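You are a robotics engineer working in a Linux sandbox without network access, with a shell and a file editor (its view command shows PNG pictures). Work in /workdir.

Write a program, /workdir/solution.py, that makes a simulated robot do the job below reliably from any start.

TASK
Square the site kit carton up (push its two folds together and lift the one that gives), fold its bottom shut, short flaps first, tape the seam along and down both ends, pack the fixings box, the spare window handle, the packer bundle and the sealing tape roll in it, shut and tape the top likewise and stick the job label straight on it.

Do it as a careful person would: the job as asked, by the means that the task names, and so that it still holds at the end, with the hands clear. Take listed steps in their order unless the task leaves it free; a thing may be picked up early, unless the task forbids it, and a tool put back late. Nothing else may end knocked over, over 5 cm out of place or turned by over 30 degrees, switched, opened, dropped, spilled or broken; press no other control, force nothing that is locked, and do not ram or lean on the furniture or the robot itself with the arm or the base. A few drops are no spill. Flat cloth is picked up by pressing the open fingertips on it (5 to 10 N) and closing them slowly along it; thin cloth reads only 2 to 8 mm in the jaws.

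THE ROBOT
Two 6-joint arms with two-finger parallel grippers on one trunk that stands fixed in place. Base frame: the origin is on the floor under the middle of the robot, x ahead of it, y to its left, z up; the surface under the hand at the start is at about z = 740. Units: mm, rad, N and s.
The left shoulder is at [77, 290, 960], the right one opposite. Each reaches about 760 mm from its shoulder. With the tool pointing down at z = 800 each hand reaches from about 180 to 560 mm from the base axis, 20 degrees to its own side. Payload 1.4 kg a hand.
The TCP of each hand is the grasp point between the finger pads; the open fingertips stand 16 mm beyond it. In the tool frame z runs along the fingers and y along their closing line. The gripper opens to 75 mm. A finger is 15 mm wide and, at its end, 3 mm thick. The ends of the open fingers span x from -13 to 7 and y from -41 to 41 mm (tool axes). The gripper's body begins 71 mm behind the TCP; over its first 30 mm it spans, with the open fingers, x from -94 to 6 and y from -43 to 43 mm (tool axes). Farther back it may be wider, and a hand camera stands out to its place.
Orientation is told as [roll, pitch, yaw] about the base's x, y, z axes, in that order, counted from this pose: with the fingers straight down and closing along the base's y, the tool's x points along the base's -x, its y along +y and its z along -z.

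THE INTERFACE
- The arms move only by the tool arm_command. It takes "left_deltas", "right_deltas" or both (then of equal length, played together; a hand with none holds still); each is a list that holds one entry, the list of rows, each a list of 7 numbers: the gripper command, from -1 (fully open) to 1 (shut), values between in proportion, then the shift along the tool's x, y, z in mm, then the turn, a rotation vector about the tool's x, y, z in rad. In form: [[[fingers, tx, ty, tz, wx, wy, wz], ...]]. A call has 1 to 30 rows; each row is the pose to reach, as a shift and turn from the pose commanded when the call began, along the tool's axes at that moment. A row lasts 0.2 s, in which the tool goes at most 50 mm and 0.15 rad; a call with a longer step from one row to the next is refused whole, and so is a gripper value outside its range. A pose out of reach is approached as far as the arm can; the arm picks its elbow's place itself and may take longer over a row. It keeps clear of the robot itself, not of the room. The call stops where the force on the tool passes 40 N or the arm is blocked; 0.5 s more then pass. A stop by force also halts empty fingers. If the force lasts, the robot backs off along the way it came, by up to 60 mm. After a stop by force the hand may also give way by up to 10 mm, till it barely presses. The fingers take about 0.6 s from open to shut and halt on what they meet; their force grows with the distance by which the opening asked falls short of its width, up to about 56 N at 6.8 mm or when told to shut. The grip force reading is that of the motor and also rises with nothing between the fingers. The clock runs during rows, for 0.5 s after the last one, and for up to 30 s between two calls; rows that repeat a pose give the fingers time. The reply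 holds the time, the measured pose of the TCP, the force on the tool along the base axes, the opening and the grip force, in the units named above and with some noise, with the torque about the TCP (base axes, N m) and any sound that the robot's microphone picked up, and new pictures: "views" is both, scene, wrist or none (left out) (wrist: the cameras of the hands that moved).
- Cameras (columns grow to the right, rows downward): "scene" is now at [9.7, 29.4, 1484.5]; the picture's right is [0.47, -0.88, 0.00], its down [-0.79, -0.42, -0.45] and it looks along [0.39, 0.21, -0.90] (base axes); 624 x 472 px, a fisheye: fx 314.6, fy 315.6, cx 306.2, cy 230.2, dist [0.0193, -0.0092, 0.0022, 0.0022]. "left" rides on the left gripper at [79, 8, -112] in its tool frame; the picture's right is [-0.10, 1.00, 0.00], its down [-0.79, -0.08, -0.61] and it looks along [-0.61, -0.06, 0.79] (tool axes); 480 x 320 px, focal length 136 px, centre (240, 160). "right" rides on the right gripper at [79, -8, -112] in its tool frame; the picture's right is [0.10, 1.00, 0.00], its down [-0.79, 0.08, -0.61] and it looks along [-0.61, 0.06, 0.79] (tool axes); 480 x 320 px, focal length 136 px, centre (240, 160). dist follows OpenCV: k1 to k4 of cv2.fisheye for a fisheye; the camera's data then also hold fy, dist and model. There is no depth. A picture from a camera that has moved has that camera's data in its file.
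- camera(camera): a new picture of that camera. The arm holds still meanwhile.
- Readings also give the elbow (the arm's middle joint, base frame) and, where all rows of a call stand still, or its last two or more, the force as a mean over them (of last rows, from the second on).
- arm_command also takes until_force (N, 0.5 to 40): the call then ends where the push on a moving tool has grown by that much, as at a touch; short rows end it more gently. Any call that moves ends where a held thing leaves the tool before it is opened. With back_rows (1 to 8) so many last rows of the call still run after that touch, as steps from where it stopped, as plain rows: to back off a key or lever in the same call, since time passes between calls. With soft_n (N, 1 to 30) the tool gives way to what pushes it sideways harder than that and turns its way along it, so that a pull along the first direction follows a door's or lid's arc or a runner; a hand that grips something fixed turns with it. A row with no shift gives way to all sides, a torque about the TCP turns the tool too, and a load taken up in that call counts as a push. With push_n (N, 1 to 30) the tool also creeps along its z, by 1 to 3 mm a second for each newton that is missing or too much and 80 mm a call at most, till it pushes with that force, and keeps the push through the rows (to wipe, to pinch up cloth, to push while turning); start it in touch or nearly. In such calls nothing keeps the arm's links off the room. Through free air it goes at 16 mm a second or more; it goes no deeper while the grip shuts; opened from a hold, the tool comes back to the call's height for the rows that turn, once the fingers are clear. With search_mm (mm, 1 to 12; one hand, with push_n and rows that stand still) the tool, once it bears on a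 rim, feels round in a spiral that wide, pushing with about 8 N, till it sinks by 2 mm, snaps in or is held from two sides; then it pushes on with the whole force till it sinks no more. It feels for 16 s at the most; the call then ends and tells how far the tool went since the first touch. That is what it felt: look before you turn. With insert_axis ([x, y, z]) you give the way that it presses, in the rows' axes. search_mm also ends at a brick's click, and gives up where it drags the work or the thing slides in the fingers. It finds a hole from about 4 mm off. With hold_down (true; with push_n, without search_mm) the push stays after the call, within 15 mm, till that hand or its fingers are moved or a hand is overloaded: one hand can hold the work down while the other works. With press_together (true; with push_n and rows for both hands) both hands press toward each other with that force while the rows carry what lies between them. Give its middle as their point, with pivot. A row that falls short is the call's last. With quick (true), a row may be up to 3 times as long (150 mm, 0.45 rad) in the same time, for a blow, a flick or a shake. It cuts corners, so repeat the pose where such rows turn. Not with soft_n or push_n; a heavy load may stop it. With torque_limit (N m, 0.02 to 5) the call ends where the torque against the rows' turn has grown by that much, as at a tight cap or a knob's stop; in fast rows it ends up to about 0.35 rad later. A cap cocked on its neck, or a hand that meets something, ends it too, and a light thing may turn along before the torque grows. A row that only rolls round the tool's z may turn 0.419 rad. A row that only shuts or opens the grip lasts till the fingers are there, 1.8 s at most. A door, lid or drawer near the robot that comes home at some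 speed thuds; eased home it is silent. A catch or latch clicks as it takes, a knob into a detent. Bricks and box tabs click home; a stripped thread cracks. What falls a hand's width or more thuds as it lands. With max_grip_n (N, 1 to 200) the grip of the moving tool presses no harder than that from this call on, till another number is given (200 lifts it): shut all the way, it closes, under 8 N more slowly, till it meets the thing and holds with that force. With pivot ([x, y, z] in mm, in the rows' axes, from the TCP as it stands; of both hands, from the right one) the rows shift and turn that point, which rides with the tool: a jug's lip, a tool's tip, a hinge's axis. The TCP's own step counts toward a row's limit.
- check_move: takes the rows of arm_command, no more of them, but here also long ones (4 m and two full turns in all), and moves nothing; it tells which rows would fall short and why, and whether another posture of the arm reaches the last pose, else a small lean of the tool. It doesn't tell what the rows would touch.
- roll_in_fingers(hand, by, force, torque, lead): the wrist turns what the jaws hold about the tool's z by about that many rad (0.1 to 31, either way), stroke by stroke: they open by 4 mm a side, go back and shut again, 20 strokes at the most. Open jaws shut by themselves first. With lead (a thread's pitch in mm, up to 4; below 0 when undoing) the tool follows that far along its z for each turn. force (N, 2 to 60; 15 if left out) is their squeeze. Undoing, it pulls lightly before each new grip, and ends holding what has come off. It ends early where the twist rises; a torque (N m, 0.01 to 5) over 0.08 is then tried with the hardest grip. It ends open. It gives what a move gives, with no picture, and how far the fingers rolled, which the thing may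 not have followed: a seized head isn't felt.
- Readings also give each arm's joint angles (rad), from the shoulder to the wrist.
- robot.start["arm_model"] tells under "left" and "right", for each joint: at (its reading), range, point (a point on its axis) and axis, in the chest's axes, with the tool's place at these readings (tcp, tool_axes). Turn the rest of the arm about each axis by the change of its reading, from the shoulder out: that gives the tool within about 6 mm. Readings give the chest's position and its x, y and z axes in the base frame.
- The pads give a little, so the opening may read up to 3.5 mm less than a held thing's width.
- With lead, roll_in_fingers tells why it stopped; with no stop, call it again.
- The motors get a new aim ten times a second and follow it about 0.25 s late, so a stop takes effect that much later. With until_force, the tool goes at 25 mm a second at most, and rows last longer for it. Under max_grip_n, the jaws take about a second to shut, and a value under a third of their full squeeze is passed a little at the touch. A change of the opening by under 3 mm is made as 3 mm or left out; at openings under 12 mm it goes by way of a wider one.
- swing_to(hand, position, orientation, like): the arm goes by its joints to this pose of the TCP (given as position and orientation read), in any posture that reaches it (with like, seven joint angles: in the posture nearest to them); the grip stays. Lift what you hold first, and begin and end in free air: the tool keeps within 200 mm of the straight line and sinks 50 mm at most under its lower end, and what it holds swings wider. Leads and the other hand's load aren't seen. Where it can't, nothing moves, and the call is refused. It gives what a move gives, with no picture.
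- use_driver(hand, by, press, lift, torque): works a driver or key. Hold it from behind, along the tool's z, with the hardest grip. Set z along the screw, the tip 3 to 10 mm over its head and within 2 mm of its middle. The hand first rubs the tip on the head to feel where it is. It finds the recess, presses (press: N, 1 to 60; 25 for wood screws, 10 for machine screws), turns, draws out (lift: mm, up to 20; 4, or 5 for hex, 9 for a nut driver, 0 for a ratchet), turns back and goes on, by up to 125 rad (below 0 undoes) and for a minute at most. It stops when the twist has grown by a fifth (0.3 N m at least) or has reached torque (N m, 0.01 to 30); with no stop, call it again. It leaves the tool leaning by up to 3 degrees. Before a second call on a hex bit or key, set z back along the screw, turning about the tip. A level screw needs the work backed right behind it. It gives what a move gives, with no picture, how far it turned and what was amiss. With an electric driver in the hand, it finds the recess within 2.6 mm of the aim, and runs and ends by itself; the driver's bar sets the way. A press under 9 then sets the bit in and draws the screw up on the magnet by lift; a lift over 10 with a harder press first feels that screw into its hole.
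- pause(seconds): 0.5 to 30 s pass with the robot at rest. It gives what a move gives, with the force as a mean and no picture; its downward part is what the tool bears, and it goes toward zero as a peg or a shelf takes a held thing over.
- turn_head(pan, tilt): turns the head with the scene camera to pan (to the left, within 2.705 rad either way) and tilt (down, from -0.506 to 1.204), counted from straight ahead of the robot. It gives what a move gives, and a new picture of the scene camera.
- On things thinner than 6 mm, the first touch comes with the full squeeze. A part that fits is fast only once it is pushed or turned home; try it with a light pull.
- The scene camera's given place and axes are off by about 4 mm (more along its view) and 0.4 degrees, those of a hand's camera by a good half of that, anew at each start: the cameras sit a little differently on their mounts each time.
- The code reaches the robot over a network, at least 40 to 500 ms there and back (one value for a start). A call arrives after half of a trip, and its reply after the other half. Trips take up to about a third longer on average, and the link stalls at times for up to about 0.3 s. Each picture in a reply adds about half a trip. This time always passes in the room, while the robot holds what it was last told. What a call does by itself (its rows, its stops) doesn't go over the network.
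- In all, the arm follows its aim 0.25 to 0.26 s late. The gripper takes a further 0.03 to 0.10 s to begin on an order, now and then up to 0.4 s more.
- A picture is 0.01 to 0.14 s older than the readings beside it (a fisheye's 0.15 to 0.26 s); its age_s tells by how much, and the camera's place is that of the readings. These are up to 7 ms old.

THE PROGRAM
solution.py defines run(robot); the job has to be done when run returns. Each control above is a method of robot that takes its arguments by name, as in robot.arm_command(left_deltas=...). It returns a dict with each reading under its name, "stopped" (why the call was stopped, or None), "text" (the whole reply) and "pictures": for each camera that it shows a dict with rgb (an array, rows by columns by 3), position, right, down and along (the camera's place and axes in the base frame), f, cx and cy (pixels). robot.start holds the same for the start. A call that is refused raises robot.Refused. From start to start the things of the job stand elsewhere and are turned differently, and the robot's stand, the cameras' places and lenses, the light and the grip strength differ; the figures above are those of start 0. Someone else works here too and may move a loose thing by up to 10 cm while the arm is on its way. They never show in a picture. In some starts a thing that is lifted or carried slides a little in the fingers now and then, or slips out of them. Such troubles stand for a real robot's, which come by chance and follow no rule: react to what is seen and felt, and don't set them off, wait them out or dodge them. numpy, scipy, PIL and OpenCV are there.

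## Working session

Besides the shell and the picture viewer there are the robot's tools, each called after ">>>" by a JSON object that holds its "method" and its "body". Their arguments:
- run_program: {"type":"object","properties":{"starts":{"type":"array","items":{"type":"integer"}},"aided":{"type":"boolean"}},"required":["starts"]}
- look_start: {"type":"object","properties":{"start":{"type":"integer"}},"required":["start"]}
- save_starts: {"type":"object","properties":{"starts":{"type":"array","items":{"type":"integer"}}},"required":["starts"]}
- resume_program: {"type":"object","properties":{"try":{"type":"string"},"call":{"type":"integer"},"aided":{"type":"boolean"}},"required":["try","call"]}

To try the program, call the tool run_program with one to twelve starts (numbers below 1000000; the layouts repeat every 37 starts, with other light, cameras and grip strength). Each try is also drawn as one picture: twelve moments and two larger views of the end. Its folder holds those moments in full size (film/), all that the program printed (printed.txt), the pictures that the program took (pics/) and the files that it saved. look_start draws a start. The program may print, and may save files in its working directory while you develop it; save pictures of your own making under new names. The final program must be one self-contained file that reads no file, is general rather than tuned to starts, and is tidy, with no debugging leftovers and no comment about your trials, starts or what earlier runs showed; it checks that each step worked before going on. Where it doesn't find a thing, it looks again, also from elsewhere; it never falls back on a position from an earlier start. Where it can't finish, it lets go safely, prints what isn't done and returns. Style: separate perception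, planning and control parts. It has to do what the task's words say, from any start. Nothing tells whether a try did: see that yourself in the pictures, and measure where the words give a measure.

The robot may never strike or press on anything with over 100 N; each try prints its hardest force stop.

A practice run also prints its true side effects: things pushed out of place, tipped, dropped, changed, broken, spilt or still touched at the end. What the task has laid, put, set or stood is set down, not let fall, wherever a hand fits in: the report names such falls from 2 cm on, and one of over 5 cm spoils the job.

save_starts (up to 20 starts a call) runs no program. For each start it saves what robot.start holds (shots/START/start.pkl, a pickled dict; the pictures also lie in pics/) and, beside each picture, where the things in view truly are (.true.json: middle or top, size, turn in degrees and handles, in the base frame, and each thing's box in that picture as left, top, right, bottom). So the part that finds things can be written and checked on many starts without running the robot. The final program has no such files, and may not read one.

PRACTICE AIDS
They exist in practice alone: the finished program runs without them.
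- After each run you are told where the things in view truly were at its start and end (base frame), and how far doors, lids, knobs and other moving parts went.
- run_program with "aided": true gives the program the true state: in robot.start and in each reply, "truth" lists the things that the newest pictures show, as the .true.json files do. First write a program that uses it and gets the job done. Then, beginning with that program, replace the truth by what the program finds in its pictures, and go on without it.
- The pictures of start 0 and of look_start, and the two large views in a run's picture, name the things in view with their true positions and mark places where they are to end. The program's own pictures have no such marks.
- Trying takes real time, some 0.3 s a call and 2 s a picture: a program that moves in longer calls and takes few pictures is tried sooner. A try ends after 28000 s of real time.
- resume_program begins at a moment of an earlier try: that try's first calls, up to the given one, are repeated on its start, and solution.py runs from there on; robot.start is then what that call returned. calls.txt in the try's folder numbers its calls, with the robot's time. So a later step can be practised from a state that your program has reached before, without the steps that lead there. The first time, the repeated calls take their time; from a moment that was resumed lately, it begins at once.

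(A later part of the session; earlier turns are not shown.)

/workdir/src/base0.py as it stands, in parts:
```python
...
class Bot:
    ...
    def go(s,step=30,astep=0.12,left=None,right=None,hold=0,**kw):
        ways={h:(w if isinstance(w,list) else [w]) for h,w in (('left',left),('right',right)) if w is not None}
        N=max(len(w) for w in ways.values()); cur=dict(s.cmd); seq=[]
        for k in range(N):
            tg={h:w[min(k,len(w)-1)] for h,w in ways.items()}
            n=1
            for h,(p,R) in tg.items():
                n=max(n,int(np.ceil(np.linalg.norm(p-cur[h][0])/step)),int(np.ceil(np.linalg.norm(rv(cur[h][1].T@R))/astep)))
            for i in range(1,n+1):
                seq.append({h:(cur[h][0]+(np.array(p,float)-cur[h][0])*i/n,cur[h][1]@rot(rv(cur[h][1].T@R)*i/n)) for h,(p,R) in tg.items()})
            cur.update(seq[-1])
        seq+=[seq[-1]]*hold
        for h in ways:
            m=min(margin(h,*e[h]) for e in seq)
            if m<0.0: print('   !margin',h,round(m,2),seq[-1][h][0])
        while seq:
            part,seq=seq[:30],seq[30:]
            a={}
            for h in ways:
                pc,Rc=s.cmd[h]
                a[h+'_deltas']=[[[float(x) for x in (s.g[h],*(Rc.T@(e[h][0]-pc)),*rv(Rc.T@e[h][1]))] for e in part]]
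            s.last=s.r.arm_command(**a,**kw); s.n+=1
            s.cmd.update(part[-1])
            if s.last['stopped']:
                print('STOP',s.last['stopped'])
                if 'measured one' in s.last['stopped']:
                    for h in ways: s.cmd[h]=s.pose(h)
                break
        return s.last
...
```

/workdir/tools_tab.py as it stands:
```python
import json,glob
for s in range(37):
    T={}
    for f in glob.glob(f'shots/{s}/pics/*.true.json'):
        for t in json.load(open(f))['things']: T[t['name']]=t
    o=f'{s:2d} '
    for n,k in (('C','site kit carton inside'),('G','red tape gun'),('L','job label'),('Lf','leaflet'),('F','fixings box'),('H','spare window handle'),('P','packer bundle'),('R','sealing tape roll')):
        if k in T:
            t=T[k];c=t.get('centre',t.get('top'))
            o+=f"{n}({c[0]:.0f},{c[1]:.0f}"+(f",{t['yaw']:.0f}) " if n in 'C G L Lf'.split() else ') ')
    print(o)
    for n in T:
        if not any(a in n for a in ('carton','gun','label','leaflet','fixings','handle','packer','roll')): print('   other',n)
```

>>> {"method": "run_program", "body": {"starts": [17], "aided": true}}

```text
start 17: the program ran to its end; ended at 97 s after 50 calls; force stops 0; side effects: site carton left bottom is still touched; site gun is still touched; picture: runs/014_start17/film.png
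truly, at the start (base frame, mm): site kit carton middle [530.0, -125.0, 742.0], turned -90.0 degrees; fixings box middle [417.0, 210.0, 756.0], turned -91.0 degrees; site kit carton inside top [488.0, -125.0, 818.0], turned -90.0 degrees; spare window handle middle [568.0, 223.0, 749.0], turned 34.0 degrees; packer bundle middle [736.0, 14.0, 752.0], turned 155.0 degrees; sealing tape roll middle [606.0, 68.0, 750.0], turned -92.0 degrees; job label middle [710.0, 130.0, 815.0], turned -90.0 degrees; site kit carton front bottom flap middle [444.0, -125.0, 742.0], turned to 0.0 degrees (shut 90.0, open 0.0); site kit carton left bottom flap middle [448.0, -90.0, 748.0], turned to 0.0 degrees (shut 90.0, open 0.0); site kit carton back bottom flap middle [444.0, -275.0, 751.0], turned to 0.0 degrees (shut 90.0, open 0.0); site kit carton left wall middle [530.0, -90.0, 748.0], turned to 2.0 degrees (shut 90.0, open 0.0); site kit carton back wall middle [530.0, -275.0, 751.0], turned to 178.0 degrees (shut 90.0, open 0.0); site kit carton left top flap middle [612.0, -90.0, 748.0], turned to 0.0 degrees (shut 90.0, open 0.0); site kit carton back top flap middle [616.0, -275.0, 751.0], turned to 0.0 degrees (shut 90.0, open 0.0)
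truly, at the end (base frame, mm): site kit carton middle [530.0, -125.0, 742.0], turned -90.0 degrees; fixings box middle [417.0, 210.0, 756.0], turned -91.0 degrees; site kit carton inside top [488.0, -126.0, 819.0], turned -90.0 degrees; spare window handle middle [568.0, 223.0, 749.0], turned 34.0 degrees; packer bundle middle [736.0, 14.0, 752.0], turned 155.0 degrees; sealing tape roll middle [606.0, 68.0, 750.0], turned -92.0 degrees; job label middle [710.0, 130.0, 815.0], turned -90.0 degrees; site kit carton left wall middle [530.0, -90.0, 749.0], turned to 2.0 degrees (shut 90.0, open 0.0); site kit carton left bottom flap middle [448.0, -90.0, 749.0], turned to 0.4 degrees (shut 90.0, open 0.0); red tape gun middle [525.0, -286.0, 840.0], turned 94.0 degrees; site kit carton front bottom flap middle [444.0, -125.0, 742.0], turned to -0.0 degrees (shut 90.0, open 0.0); site kit carton left top flap middle [613.0, -90.0, 749.0], turned to 0.0 degrees (shut 90.0, open 0.0); site kit carton back wall middle [531.0, -275.0, 751.0], turned to 178.0 degrees (shut 90.0, open 0.0); site kit carton back bottom flap middle [444.0, -275.0, 751.0], turned to 0.0 degrees (shut 90.0, open 0.0); site kit carton back top flap middle [617.0, -275.0, 751.0], turned to 0.0 degrees (shut 90.0, open 0.0); label feeder middle [736.0, 130.0, 777.0], turned -90.0 degrees
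truly, parts that move: site kit carton front bottom flap turns from 90 (shut) to 0 (open) degrees: 0 at the start, 0 to 0 on the way, -0 at the end; site kit carton left bottom flap turns from 90 (shut) to 0 (open) degrees: 0 at the start, 0 to 0.4 on the way, 0.4 at the end; site kit carton back bottom flap turns from 90 (shut) to 0 (open) degrees: 0 at the start, 0 to 0 on the way, 0 at the end; site kit carton left wall turns from 90 (shut) to 0 (open) degrees: 2 at the start, 2 to 2 on the way, 2 at the end; site kit carton back wall turns from 90 (shut) to 0 (open) degrees: 178 at the start, 178 to 178 on the way, 178 at the end; site kit carton left top flap turns from 90 (shut) to 0 (open) degrees: 0 at the start, 0 to 0 on the way, 0 at the end; site kit carton back top flap turns from 90 (shut) to 0 (open) degrees: 0 at the start, 0 to 0 on the way, 0 at the end; site kit carton right bottom flap turns from 90 (shut) to 0 (open) degrees: -0 at the start, -0 to -0 on the way, -0 at the end
ight] in[ 488. -125.  818.]/-90
#14 gripped | l p[303 384 997] d[ 3 4 -3] F[ 1 0 -0] o75 | r p[ 452 -569 773] d[ 3 -1 9] F[-1 0 3] o22 
#15 held [right] in[ 488. -125.  818.]/-90
#16 lifted | l p[303 384 997] d[ 3 4 -3] F[ 0 1 -0] o75 | r p[ 452 -565 911] d[ -7 -1 -28] F[-3 2 -5] o22 
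#18 above [ 547.42 -338.12  864.08] 60.3897516067888 [-1.   -0.   -0.01] [ 2. -0. -3.]  []
#19 above [scene] in[ 488. -125.  818.]/-90 lw=2
#20 above [right] in[ 488. -125.  818.]/-90 lw=2
STOP stopped in row 8 (left hand): the arm was blocked (hand on something outside); the commanded pose is now the measured one
#22 hold | l p[498 -62 770] d[0 0 0] F[ 1 1 -0] o75 | r p[ 539 -272 1017] d[ -4  2 -80] F[ 0 -0 -3] o22 
#23 down [ 531.86 -333.36  763.2 ] 61.249188299485 [-1.   -0.01  0.01] [ 0. -1.  4.]  []
#24 down [right] in[ 488. -126.  820.]/-90 lw=2
#25 y-320 [ 535.84 -291.23  762.99] 63.36913214146908 [-1.   -0.06 -0.01] [-2. -0.  6.]  []
#26 y-320 [right] in[ 488. -126.  820.]/-90 lw=2
#27 y-290 [ 534.22 -256.6   763.31] 64.28586461367837 [-1.   -0.06 -0.01] [-1. -3.  6.]  []
#28 y-290 [right] in[ 488. -126.  820.]/-90 lw=2
#29 y-260 [ 534.07 -219.75  763.54] 65.60366754247927 [-1.   -0.06 -0.01] [ 0. -1.  3.]  []
#30 y-260 [right] in[ 488. -125.  818.]/-90 lw=2
#31  [scene] in[ 488. -125.  818.]/-90 lw=2
#32 up [ 517.53 -205.72  768.71] 64.5150477317307 [-0.99 -0.07  0.09] [ 2.  1. -4.]  []
#33 up [right] in[ 488. -125.  818.]/-90 lw=2
#34  [scene] in[ 488. -125.  818.]/-90 lw=2
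#35 down [ 530.09 -149.9   763.34] 68.29656917959412 [-1.   -0.07  0.  ] [-1. -1.  4.]  []
#36 down [right] in[ 488. -125.  818.]/-90 lw=2
#37 b90 [ 525.51 -144.05  763.77] 82.7924013964039 [-1.   -0.07  0.01] [2. 1. 1.]  []
#38 b90 [right] in[ 488. -125.  818.]/-90 lw=2
#39 b110 [ 507.43 -155.13  762.44] 64.1139772751391 [-1.   -0.08  0.05] [-1.  1.  1.]  []
#40 b110 [right] in[ 488. -125.  818.]/-90 lw=2
#41 b125 [ 500.26 -162.57  760.99] 51.56620156177411 [-1.   -0.09  0.05] [-2.  0.  2.]  []
#42 b125 [right] in[ 488. -126.  819.]/-90 lw=2
   !margin right -0.15 [ 541.71 -348.62  878.71]
#43 b140 [ 501.72 -166.49  768.25] 47.0398349802406 [-1.   -0.1   0.02] [-3.  0.  7.]  []
#44 b140 [right] in[ 488. -126.  819.]/-90 lw=2
#45  [scene] in[ 488. -126.  819.]/-90 lw=2
   !margin right -0.15 [ 546.54 -330.39  938.46]
#46 off [ 515.19 -149.24  773.23] 46.982539200727516 [-1.   -0.01  0.06] [ 1. -0. -5.]  []
#47 off [right] in[ 488. -126.  819.]/-90 lw=2
#48  [scene] in[ 488. -126.  819.]/-90 lw=2
```

```bash
cd /workdir; rm -f tmp/m.png; sed -i "s/for h in ways: s.cmd\[h\]=s.pose(h)/for h in s.cmd: s.cmd[h]=s.pose(h)/" src/base0.py; ./sheet.py 014 4 1.25 3,4,5,9,10,11,12,13,17,18,19,20 180,90,500,330
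```

```text
(no output)
```

View /workdir/tmp/m.png

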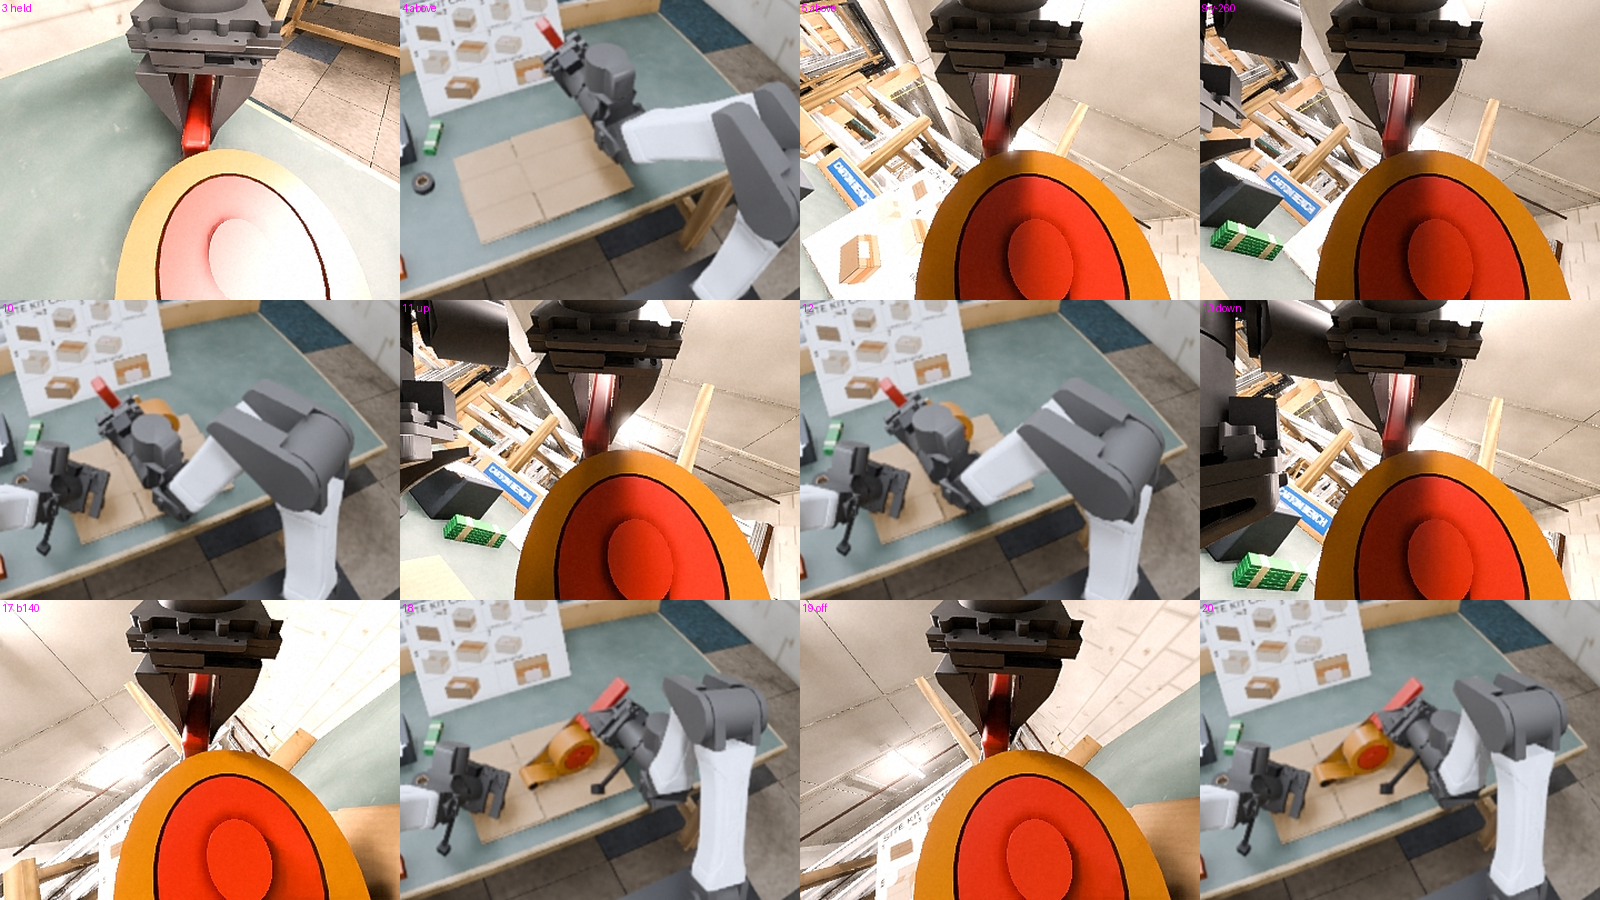

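```bash
cd /workdir && ls && cat src/kin.py src/base0.py src/gun0.py
```

```text
exp.py
exp_gunpick.py
mk.sh
mont.py
pics
runs
sheet.py
shots
solution.py
src
start0
tmp
tools_mont.py
tools_tab.py
import numpy as np
LIM = np.array([[-2.583, 3.019], [-1.536, 2.059], [0.035, 3.054], [-1.536, 1.536], [0.035, 3.107], [-2.059, 2.059]])
def ik(hand, p, R):
    s = 1.0 if hand == 'left' else -1.0
    x, z = R[:, 0], R[:, 2]
    w = np.asarray(p, float) - 166.3 * z - 44.0 * x - [60.0, 300.0 * s, 960.0]
    az = np.arctan2(w[1], w[0])
    rad = np.array([np.cos(az), np.sin(az), 0.0]); lat = np.array([-np.sin(az), np.cos(az), 0.0])
    side = np.arcsin(np.clip(z @ lat, -1, 1))
    pitch = np.arctan2(-z[2], z @ rad)
    if pitch < -2: pitch += 2*np.pi
    r = np.hypot(w[0], w[1]) - 20.0 - 74.0 * np.cos(pitch)
    h = w[2] + 74.0 * np.sin(pitch)
    d = np.hypot(r, h); a, b = 264.0, 252.24
    if d >= a + b or d<20: return None
    q2 = np.arctan2(r, h) - np.arccos((a * a + d * d - b * b) / (2 * a * d))
    q3 = np.pi - np.arccos((a * a + b * b - d * d) / (2 * a * b)) + np.arctan2(60, 245)
    q4 = pitch - (q2 + q3 - np.pi / 2)
    x0 = -np.sin(pitch) * rad - np.cos(pitch) * np.array([0, 0, 1.0])
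    roll = np.arctan2(np.cross(x0, x) @ z, x0 @ x)
    return np.array([-s * az, q2, q3, q4, np.pi / 2 + s * side, -s * roll])
def margin(hand, p, R):
    q = ik(hand, p, R)
    if q is None: return -9.0
    m=np.minimum(q - LIM[:, 0], LIM[:, 1] - q)
    m[2]=min(m[2],q[2]-0.45)
    return float(m.min())
def fk(hand, q):
    s = 1.0 if hand == 'left' else -1.0
    az = -s * q[0]; up = np.array([0, 0, 1.0])
    rad = np.array([np.cos(az), np.sin(az), 0.0]); lat = np.array([-np.sin(az), np.cos(az), 0.0])
    way = lambda a: np.cos(a) * rad - np.sin(a) * up
    p1 = np.array([60.0, 300.0 * s, 960.0]); p2 = p1 + 20 * rad
    p3 = p2 + 264 * way(q[1] - np.pi / 2)
    fore = q[1] + q[2] - np.pi / 2
    p4 = p3 + 245 * way(fore) + 60 * way(fore - np.pi / 2)
    pitch = fore + q[3]
    w = p4 + 74 * way(pitch)
    side = s * (q[4] - np.pi / 2)
    z = np.cos(side) * way(pitch) + np.sin(side) * lat
    x0 = way(pitch + np.pi / 2); roll = -s * q[5]
    x = np.cos(roll) * x0 + np.sin(roll) * np.cross(z, x0)
    p = w + 166.3 * z + 44 * x
    P = np.array([p1, p2, p3, p4, w, w]); A = np.array([-s * up, lat, lat, lat, -s * x0, -s * z])
    return p, np.array([x, np.cross(z, x), z]).T, P, A
def jac(hand, q, at=None):
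    p, R, P, A = fk(hand, q)
    return np.vstack([np.cross(A, (p if at is None else at) - P).T / 1000, A.T])
KP = np.array([80.0, 80.0, 80.0, 10.0, 10.0, 10.0])
def load(hand, p, R, F, at=None):
    q = ik(hand, p, R)
    q = q + jac(hand, q, at)[:3].T @ np.asarray(F, float) / KP
    return fk(hand, q)[:2]
import numpy as np, pickle
from scipy.spatial.transform import Rotation as Rot
np.set_printoptions(precision=2, suppress=True, linewidth=160)
R0 = np.diag([-1.0, 1.0, -1.0])
UP=np.array([0,0,1.0])
def unit(v):
    v=np.asarray(v,float); return v/np.linalg.norm(v)
def rpy(o): return Rot.from_euler('xyz', o).as_matrix() @ R0
def to_rpy(R): return Rot.from_matrix(R @ R0.T).as_euler('xyz')
def rv(R): return Rot.from_matrix(R).as_rotvec()
def rot(v): return Rot.from_rotvec(v).as_matrix()
def frame(z, xh):
    z=unit(z); x=unit(np.array(xh,float)-np.dot(xh,z)*z); return np.array([x,np.cross(z,x),z]).T
def framey(z, yh):
    z=unit(z); y=unit(np.array(yh,float)-np.dot(yh,z)*z); return np.array([np.cross(y,z),y,z]).T
rad=np.radians
class Bot:
    def __init__(s, robot):
        s.r=robot; s.last=robot.start; s.log=[]; s.n=0; s.T={}
        s.cmd={h:(np.array(s.last[h+'_position'],float), rpy(s.last[h+'_orientation'])) for h in ('left','right')}
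        s.g={h:1-s.last[h+'_opening']/37.5 for h in ('left','right')}
        s.note(s.last)
    def note(s,r):
        for t in r.get('truth') or []: s.T[t['name'].replace('site kit carton ','')]=t
    def pose(s,h): return np.array(s.last[h+'_position'],float), rpy(s.last[h+'_orientation'])
    def go(s,step=30,astep=0.12,left=None,right=None,hold=0,**kw):
        ways={h:(w if isinstance(w,list) else [w]) for h,w in (('left',left),('right',right)) if w is not None}
        N=max(len(w) for w in ways.values()); cur=dict(s.cmd); seq=[]
        for k in range(N):
            tg={h:w[min(k,len(w)-1)] for h,w in ways.items()}
            n=1
            for h,(p,R) in tg.items():
                n=max(n,int(np.ceil(np.linalg.norm(p-cur[h][0])/step)),int(np.ceil(np.linalg.norm(rv(cur[h][1].T@R))/astep)))
            for i in range(1,n+1):
                seq.append({h:(cur[h][0]+(np.array(p,float)-cur[h][0])*i/n,cur[h][1]@rot(rv(cur[h][1].T@R)*i/n)) for h,(p,R) in tg.items()})
            cur.update(seq[-1])
        seq+=[seq[-1]]*hold
        for h in ways:
            m=min(margin(h,*e[h]) for e in seq)
            if m<0.0: print('   !margin',h,round(m,2),seq[-1][h][0])
        while seq:
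            part,seq=seq[:30],seq[30:]
            a={}
            for h in ways:
                pc,Rc=s.cmd[h]
                a[h+'_deltas']=[[[float(x) for x in (s.g[h],*(Rc.T@(e[h][0]-pc)),*rv(Rc.T@e[h][1]))] for e in part]]
            s.last=s.r.arm_command(**a,**kw); s.n+=1
            s.cmd.update(part[-1])
            if s.last['stopped']:
                print('STOP',s.last['stopped'])
                if 'measured one' in s.last['stopped']:
                    for h in s.cmd: s.cmd[h]=s.pose(h)
                break
        return s.last
    def grip(s,n=3,left=None,right=None,**kw):
        a={}
        for h,w in (('left',left),('right',right)):
            if w is not None:
                s.g[h]=float(np.clip(1-w/37.5,-1,1)); a[h+'_deltas']=[[[s.g[h],0,0,0,0,0,0]]*n]
        s.last=s.r.arm_command(**a,**kw); s.n+=1; return s.last
    def snap(s,c='scene',tag=''):
        r=s.r.camera(camera=c); s.note(r); s.n+=1
        s.log.append(dict(tag=tag,cam=c,pic=r['pictures'][c],truth=r.get('truth'),last={k:v for k,v in s.last.items() if k!='pictures'},cmd=dict(s.cmd)))
        pickle.dump(s.log,open('log.pkl','wb'))
        o=''
        for t in r.get('truth') or []:
            n=t['name'].replace('site kit carton ','')
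            if 'now' in t and (t['now']>0.9 or n=='left wall') and n not in ('back wall','right wall'): o+=' %s=%d'%(''.join(w[0] for w in n.split()),t['now'])
            if n=='inside': o+=' in%s/%d'%(np.array(t['top']),t['yaw'])
        print('#%d %s [%s]%s'%(s.n,tag,c,o))
        return r
    def st(s,tag=''):
        o='#%d %s'%(s.n,tag)
        for h in ('left','right'):
            p,R=s.pose(h); o+=' | %s p%s d%s F%s o%.0f'%(h[0],p.round(),(p-s.cmd[h][0]).round(),np.round(s.last[h+'_force'],0),s.last[h+'_opening'])
        print(o.replace('. ',' ').replace('.]',']').replace('  ',' '), s.last.get('sound',''))
ROLLER=np.array([141.5,-50.5,0])
def gun_grip(g,ug=-60,rev=False):
    z=np.array([np.sin(g),0,-np.cos(g)]); y=np.array([0,-1.0 if rev else 1.0,0])
    return np.array([ug,-16.5,0]), np.array([np.cross(y,z),y,z]).T
def gun_axes(t,beta):
    u=-(np.cos(beta)*t+np.sin(beta)*UP); w=np.cross(UP,t); return np.array([u,np.cross(w,u),w]).T
def gun_tool(roller,G,grip): return roller+G@(grip[0]-ROLLER), G@grip[1]
```

```bash
cd /workdir && cat exp_gunpick.py exp.py src/cam.py sheet.py mont.py mk.sh; ls runs
```

```text
def yawm(a): return rot([0,0,a])
def pick_gun(b):
    b.r.turn_head(pan=-0.6,tilt=1.0)
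    b.go(right=(np.array([300,-330,980.]),rpy([0,0,-0.3])),left=(np.array([300,380,1000.]),rpy([0,0,0.3]))); b.snap()
    t=b.T['red tape gun']; c=np.array(t['centre']); G=yawm(rad(t['yaw'])); print(c,t['yaw'])
    def tool(c,G,grip,up=0,W=0): return load('right',c+G@grip[0]+up*UP,G@grip[1],W*UP,c+G@[15,0,0]+up*UP)
    g1=gun_grip(rad(25),-65)
    b.go(right=tool(c,G,g1,80)); b.go(right=tool(c,G,g1,-5),step=10); b.grip(right=0,n=4); b.st('gripped')
    c2=c+[-90,10,0]; az=np.arctan2(c2[1]+300-100,c2[0]-60-60)
    G2=yawm(az+rad(82)); print('turn to',np.degrees(az)+82)
    b.go(right=[tool(c,G,g1,0,5),tool(c,G,g1,25,5),tool(c2,G2,g1,25,5),tool(c2,G2,g1,0,5),tool(c2,G2,g1,-5,0)],step=10,astep=0.08); b.st('turned')
    b.grip(right=70); b.go(right=tool(c2,G2,g1,110)); b.snap()
    t=b.T['red tape gun']; c=np.array(t['centre']); G=yawm(rad(t['yaw'])); print(c,t['yaw'])
    g2=gun_grip(0,-52,True); p,R=tool(c,G,g2,110); print(ik('right',p,R))
    q0=ik('right',*b.cmd['right']); q1=ik('right',p,R)
    b.go(right=[fk('right',q0+(q1-q0)*k/8)[:2] for k in range(1,9)]); b.snap('right','rev')
    b.go(right=tool(c,G,g2,-5),step=10); b.grip(right=0,n=4); b.st('gripped'); b.snap('right','held')
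    b.go(right=[tool(c,G,g2,0,5),tool(c,G,g2,150,5)],step=15); b.st('lifted')
    return g2
def jgo(b,h,p,R,n=10,**kw):
    q0=ik(h,*b.cmd[h]); q1=ik(h,p,R)
    return b.go(**{h:[fk(h,q0+(q1-q0)*k/n)[:2] for k in range(1,n+1)]},**kw)
def run(robot):
    b=Bot(robot)
    g2=pick_gun(b)
    t=np.array([0,1.0,0])
    def gt(roller,beta,F=0*UP):
        G=gun_axes(t,rad(beta)); p,R=gun_tool(np.array(roller,float),G,g2); q=ik('right',p,R)
        tau=jac('right',q,roller+G@([15,0,0]-ROLLER))[:3].T@(5*UP)+jac('right',q,roller)[:3].T@F
        return fk('right',q+tau/KP)[:2]
    def roller():
        p,R=b.pose('right'); G=R@g2[1].T; return p+G@(ROLLER-g2[0]),np.degrees(np.arcsin(-G[2,0])),G[:,2]
    def rep(tag):
        print('#%d'%b.n,tag,*roller(),np.round(b.last['right_force']),b.last['stopped'] or '', [ (k,v) for k,v in b.last.items() if 'sound' in k])
    robot.turn_head(pan=-0.4,tilt=0.95)
    jgo(b,'right',*gt(np.array([540,-340,860.]),60)); rep('above'); b.snap(tag='above'); b.snap('right','above')
    RL=frame([0.45,-0.55,-0.7],-UP); tip=np.array([-3,0,16.])
    P=np.array([500,-70,748.])
    b.go(left=[(P+120*UP-RL@tip,RL),(P-RL@tip,RL),load('left',P-RL@tip,RL,-14*UP,P)],step=20); b.st('hold')
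    z=765
    b.go(right=gt(np.array([540,-340,z]),60,-4*UP),step=8); rep('down'); b.snap('right','down')
    for y in (-320,-290,-260):
        b.go(right=gt(np.array([540,y,z]),60,-4*UP+3*t),step=6); rep('y%d'%y); b.snap('right','y%d'%y)
    b.snap()
    b.go(right=gt(np.array([540,-240,z+40]),60,3*t),step=6); rep('up'); b.snap('right','up'); b.snap()
    b.go(right=gt(np.array([540,-200,z]),60,-4*UP+3*t),step=6); rep('down'); b.snap('right','down')
    for be in (90,110,125,140):
        b.go(right=gt(np.array([540,-195,z]),be,-3*UP+3*t),step=8); rep('b%d'%be); b.snap('right','b%d'%be)
    b.snap()
    b.go(right=gt(np.array([540,-160,z+30]),be),step=8); rep('off'); b.snap('right','off'); b.snap()
import numpy as np, cv2
class Cam:
    def __init__(s,d):
        s.d=d; s.rgb=d.get('rgb'); s.p=np.array(d['position'],float)
        s.R=np.array([d['right'],d['down'],d['along']],float).T
        s.f=np.array([d['f'],d.get('fy',d['f'])]); s.c=np.array([d['cx'],d['cy']]); s.k=np.array(d['dist']) if d.get('model')=='fisheye' else None
    def proj(s,P):
        q=(np.asarray(P,float)-s.p)@s.R
        if s.k is None: return q[...,:2]/np.maximum(q[...,2:],1e-3)*s.f+s.c
        r=np.maximum(np.linalg.norm(q[...,:2],axis=-1),1e-9); t=np.arctan2(r,q[...,2]); t2=t*t
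        td=t*(1+t2*(s.k[0]+t2*(s.k[1]+t2*(s.k[2]+t2*s.k[3]))))
        return q[...,:2]*(td/r)[...,None]*s.f+s.c
    def ray(s,uv):
        m=(np.asarray(uv,float)-s.c)/s.f
        if s.k is None: d=np.concatenate([m,np.ones(m.shape[:-1]+(1,))],-1)
        else:
            td=np.maximum(np.linalg.norm(m,axis=-1),1e-9); t=td.copy()
            for _ in range(6):
                t2=t*t; t=td/(1+t2*(s.k[0]+t2*(s.k[1]+t2*(s.k[2]+t2*s.k[3]))))
            d=np.concatenate([m*(np.sin(t)/td)[...,None],np.cos(t)[...,None]],-1)
        d=d@s.R.T
        return d/np.linalg.norm(d,axis=-1,keepdims=True)
    def hit(s,uv,z):
        d=s.ray(uv); return s.p+d*((z-s.p[2])/d[...,2:])
    def plane(s,o,ex,ey,xr,yr,res):
        X,Y=np.meshgrid(np.arange(*xr,res),np.arange(*yr,res))
        uv=s.proj(np.array(o)+X[...,None]*np.array(ex)+Y[...,None]*np.array(ey)).astype(np.float32)
        return cv2.remap(s.rgb,uv[...,0],uv[...,1],cv2.INTER_CUBIC)
def grid(im,xr,yr,res,step=20):
    im=im.copy()
    for x in range(int(np.ceil(xr[0]/step))*step,int(xr[1]),step):
        u=int((x-xr[0])/res); o=im.copy(); cv2.line(o,(u,0),(u,im.shape[0]),(255,255,0) if x else (255,0,0),1); im=cv2.addWeighted(o,.35,im,.65,0); cv2.putText(im,str(x),(u+1,10),0,.33,(255,0,255),1)
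    for y in range(int(np.ceil(yr[0]/step))*step,int(yr[1]),step):
        u=int((y-yr[0])/res); o=im.copy(); cv2.line(o,(0,u),(im.shape[1],u),(255,255,0) if y else (255,0,0),1); im=cv2.addWeighted(o,.35,im,.65,0); cv2.putText(im,str(y),(1,u-1),0,.33,(255,0,255),1)
    return im
#!/usr/bin/env python3
"""sheet.py run cols scale sel [crop]  -- log.pkl pictures; sel like 0,2,5-8 or tags"""
import sys,pickle,glob
from PIL import Image, ImageDraw
run=sorted(glob.glob('runs/%s*'%sys.argv[1]))[-1] if sys.argv[1]!='last' else sorted(glob.glob('runs/*'))[-1]
L=pickle.load(open(run+'/log.pkl','rb')); cols=int(sys.argv[2]); sc=float(sys.argv[3])
idx=[]
for a in sys.argv[4].split(','):
    if a=='all': idx+=range(len(L))
    elif a.isdigit(): idx.append(int(a))
    elif a[0].isdigit() and '-' in a: x,y=a.split('-'); idx+=range(int(x),min(len(L),int(y)+1))
    else: idx+=[i for i,e in enumerate(L) if e['tag'].startswith(a)]
crop=tuple(map(int,sys.argv[5].split(','))) if len(sys.argv)>5 else (150,60,510,330)
W,H=int((crop[2]-crop[0])*sc),int((crop[3]-crop[1])*sc)
M=Image.new('RGB',(W*min(cols,len(idx)),H*(-(-len(idx)//cols))))
for k,i in enumerate(idx):
    im=Image.fromarray(L[i]['pic']['rgb'])
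    if L[i]['cam']=='scene': im=im.crop(crop).resize((W,H),Image.LANCZOS)
    else:
        im=im.crop((60,0,420,int(360*H/W))).rotate(180).resize((W,H),Image.LANCZOS)
    ImageDraw.Draw(im).text((2,2),'%d %s'%(i,L[i]['tag']),fill=(255,0,255))
    M.paste(im,(k%cols*W,k//cols*H))
M.save('tmp/m.png')
#!/usr/bin/env python3
"""mont.py out cols scale file[:x0,y0,x1,y1] ..."""
import sys
from PIL import Image, ImageDraw
out,cols,sc=sys.argv[1],int(sys.argv[2]),float(sys.argv[3])
ims=[]
for a in sys.argv[4:]:
    f,*c=a.split(':'); im=Image.open(f).convert('RGB')
    s=sc
    if c:
        im=im.crop(tuple(map(int,c[0].split(','))))
        if len(c)>1: s=float(c[1])
    im=im.resize((int(im.width*s),int(im.height*s)),Image.LANCZOS)
    ImageDraw.Draw(im).text((2,2),'/'.join(f.split('/')[-3::2]),fill=(255,0,255))
    ims.append(im)
W=max(i.width for i in ims);H=max(i.height for i in ims)
rows=-(-len(ims)//cols)
M=Image.new('RGB',(W*min(cols,len(ims)),H*rows))
for k,i in enumerate(ims): M.paste(i,(k%cols*W,k//cols*H))
M.save(out)
#!/bin/sh
cat src/kin.py src/base0.py src/gun0.py ${1:-exp.py} > solution.py
002_start1
004_start1
005_start1
006_start1
007_start3
008_start3
009_start17
010_start3
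011_start3
012_start3
013_start17
014_start17
```

View /workdir/start0/pics/000_scene.png

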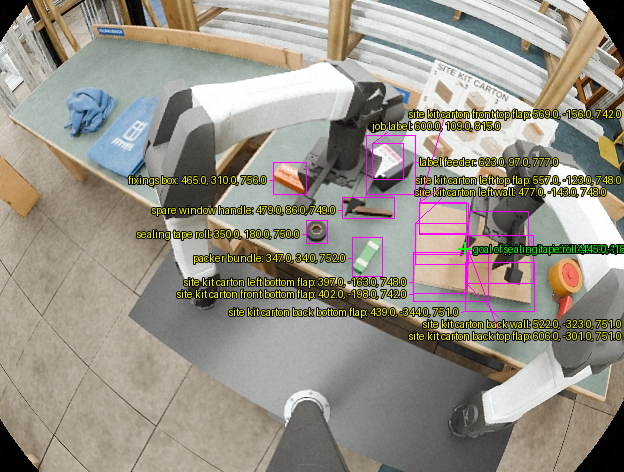

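```bash
cd /workdir && python3 tools_tab.py | head -60; cat shots/3/pics/000_scene.true.json | head -c 6000
```

```text
 0 C(445,-188,-76) L(600,109,-117) F(465,310) H(479,86) P(347,34) R(350,180) 
 1 C(439,-61,-103) L(602,171,-109) Lf(733,-158,-88) F(315,66) H(502,311) P(262,224) R(438,157) 
 2 C(446,-278,-106) G(433,-625,9) L(633,48,-55) F(452,-3) H(436,196) P(585,-119) R(341,-33) 
 3 C(413,-34,-91) L(707,185,-100) F(391,160) H(500,365) P(597,163) R(398,319) 
 4 C(485,-124,-83) L(600,111,-115) F(346,26) H(453,103) P(586,239) R(355,289) 
 5 C(341,-257,-77) L(581,73,-110) F(411,-39) H(551,-175) P(267,79) R(445,69) 
 6 C(514,-186,-104) L(594,171,-68) F(438,247) H(557,12) P(428,18) R(490,125) 
 7 C(460,-277,26) L(657,30,-87) F(514,23) H(380,291) P(509,171) R(374,71) 
 8 C(359,-296,-66) L(550,-71,-103) F(409,-76) H(449,60) P(594,82) R(363,79) 
 9 C(507,-156,-129) L(556,97,-97) F(407,90) H(600,-23) P(315,175) R(403,255) 
10 C(446,-152,-85) G(502,-504,-4) L(698,167,-103) F(413,76) H(538,229) P(565,47) R(409,235) 
11 C(478,-283,-66) L(729,16,-62) F(587,-21) H(540,174) P(417,-29) R(417,115) 
12 C(422,-291,-80) L(617,-18,-89) F(353,-49) H(605,141) P(340,84) R(458,164) 
13 C(438,-119,-60) L(727,244,-87) F(555,131) H(620,258) P(521,229) R(451,398) 
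14 C(350,-210,-88) L(563,73,-97) F(288,57) H(444,104) P(366,273) R(319,155) 
15 C(482,-200,-98) L(720,67,-84) F(602,-21) H(582,172) P(460,80) R(412,233) 
16 C(407,-292,-68) L(619,101,-106) F(353,-41) H(483,122) P(363,88) R(363,216) 
17 C(488,-125,-90) L(710,130,-90) F(417,210) H(568,223) P(736,14) R(606,68) 
18 C(355,-163,-91) L(627,83,-70) F(430,22) H(491,172) P(329,70) R(330,231) 
19 C(436,-133,-83) G(415,-460,-4) L(583,152,-63) F(320,32) H(341,286) P(444,168) R(317,154) 
20 C(388,-150,-91) L(560,130,-90) F(305,65) H(461,121) P(321,136) R(362,244) 
21 C(379,-74,-81) L(567,182,-75) F(409,126) H(474,331) P(291,135) R(282,337) 
22 C(404,-285,-71) L(673,-56,-81) F(371,-84) H(510,2) P(537,137) R(367,29) 
23 C(385,-230,-99) L(617,25,-98) F(346,15) H(506,10) P(319,144) R(459,134) 
24 C(468,-187,-79) L(635,47,-68) F(340,43) H(470,42) P(404,283) R(388,173) 
25 C(388,-225,-90) L(610,30,-90) F(394,-49) H(614,134) P(505,-9) R(490,152) 
26 C(309,-253,-87) G(509,-669,1) L(580,52,-72) F(439,176) H(550,-176) P(347,26) R(256,152) 
27 C(388,-275,-90) G(469,-686,10) L(610,-20,-90) F(316,-111) H(496,-62) P(561,93) R(442,109) 
28 C(431,-185,-128) L(580,21,-94) F(412,-11) H(592,187) P(449,184) R(348,73) 
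29 C(370,-260,-107) L(601,-63,-71) F(479,-46) H(545,111) P(376,198) R(390,93) 
30 C(508,-74,-116) L(690,172,-94) F(410,75) H(502,243) P(427,175) R(541,153) 
31 C(387,-312,7) G(474,-513,22) L(545,13,-91) F(289,47) H(406,17) P(365,251) R(484,147) 
32 C(438,-275,-90) L(660,-20,-90) F(364,-96) H(568,81) P(670,-123) R(416,151) 
33 C(523,-228,-125) L(686,85,-93) F(427,-51) H(541,84) P(570,174) R(413,70) 
34 C(470,-203,-99) L(614,51,-117) F(433,-46) H(487,315) P(481,87) R(597,198) 
35 C(430,-234,-84) G(391,-570,5) L(599,43,-57) F(257,-43) H(475,5) P(390,11) R(311,131) 
36 C(389,-84,-75) L(702,170,-82) Lf(748,-181,-83) F(395,102) H(598,130) P(472,272) R(393,210) 
{"time_s": 0.0, "things": [{"name": "fixings box", "centre": [391.0, 160.0, 756.0], "size": [110.0, 50.0, 32.0], "yaw": 27.0, "tilt": 0, "foot_top_z": [740.0, 772.0], "box": [249, 237, 281, 283]}, {"name": "site kit carton inside", "top": [413.0, -34.0, 818.0], "size": [208.0, 138.0], "yaw": -91.0}, {"name": "spare window handle", "centre": [500.0, 365.0, 749.0], "size": [142.0, 40.0, 18.0], "yaw": 68.0, "tilt": 0, "foot_top_z": [740.0, 758.0], "box": [191, 211, 222, 236]}, {"name": "packer bundle", "centre": [597.0, 163.0, 752.0], "size": [100.0, 29.0, 24.0], "yaw": 154.0, "tilt": 0, "foot_top_z": [740.0, 764.0], "box": [263, 184, 289, 215]}, {"name": "sealing tape roll", "centre": [398.0, 319.0, 750.0], "size": [54.0, 54.0, 20.0], "yaw": -102.0, "tilt": 0, "foot_top_z": [740.0, 760.0], "box": [199, 241, 220, 262]}, {"name": "job label", "centre": [707.0, 185.0, 815.0], "size": [76.0, 114.0, 0.0], "yaw": -100.0, "tilt": 0, "foot_top_z": [814.0, 816.0], "box": [257, 144, 291, 173]}, {"name": "site kit carton front bottom flap", "centre": [369.0, -33.0, 742.0], "handles": [[339.0, 3.0, 742.0]], "moves": "turns", "axis":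 [0.01, 1.0, 0.0], "pivot": [407.0, -33.0, 742.0], "now": 0.0, "shut_open": [90.0, 0.0], "box": [294, 265, 378, 296]}, {"name": "site kit carton left bottom flap", "centre": [373.0, 2.0, 748.0], "handles": [[343.0, -22.0, 749.0]], "moves": "turns", "axis": [-0.01, -1.0, 0.03], "pivot": [411.0, 2.0, 748.0], "now": 0.0, "shut_open": [90.0, 0.0], "box": [294, 257, 352, 290]}, {"name": "site kit carton back bottom flap", "centre": [367.0, -183.0, 751.0], "handles": [[337.0, -218.0, 751.0]], "moves": "turns", "axis": [-0.01, -1.0, 0.0], "pivot": [405.0, -183.0, 751.0], "now": 0.0, "shut_open": [90.0, 0.0], "box": [353, 262, 435, 300]}, {"name": "site kit carton left wall", "centre": [456.0, 1.0, 748.0], "moves": "turns", "axis": [-1.0, 0.01, 0.0], "pivot": [455.0, -74.0, 749.0], "now": 2.0, "shut_open": [90.0, 0.0], "box": [296, 230, 355, 264]}, {"name": "site kit carton back wall", "centre": [453.0, -184.0, 751.0], "moves": "turns", "axis": [-1.0, 0.01, 0.0], "pivot": [452.0, -294.0, 749.0], "now": 178.0, "shut_open": [90.0, 0.0], "box": [353, 233, 433, 273]}, {"name": "site kit carton front top flap", "centre": [541.0, -35.0, 742.0], "handles": [[571.0, -35.0, 742.0]], "moves": "turns", "axis": [-0.01, -1.0, 0.0], "pivot": [503.0, -35.0, 742.0], "now": 0.0, "shut_open": [90.0, 0.0]}, {"name": "site kit carton left top flap", "centre": [538.0, 0.0, 748.0], "handles": [[568.0, 0.0, 748.0]], "moves": "turns", "axis": [0.01, 1.0, -0.03], "pivot": [500.0, 1.0, 748.0], "now": 0.0, "shut_open": [90.0, 0.0], "box": [302, 208, 355, 234]}, {"name": "site kit carton back top flap", "centre": [540.0, -185.0, 751.0], "handles": [[569.0, -185.0, 751.0]], "moves": "turns", "axis": [0.01, 1.0, 0.0], "pivot": [502.0, -184.0, 751.0], "now": 0.0, "shut_open": [90.0, 0.0], "box": [356, 216, 429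, 241]}]}
```

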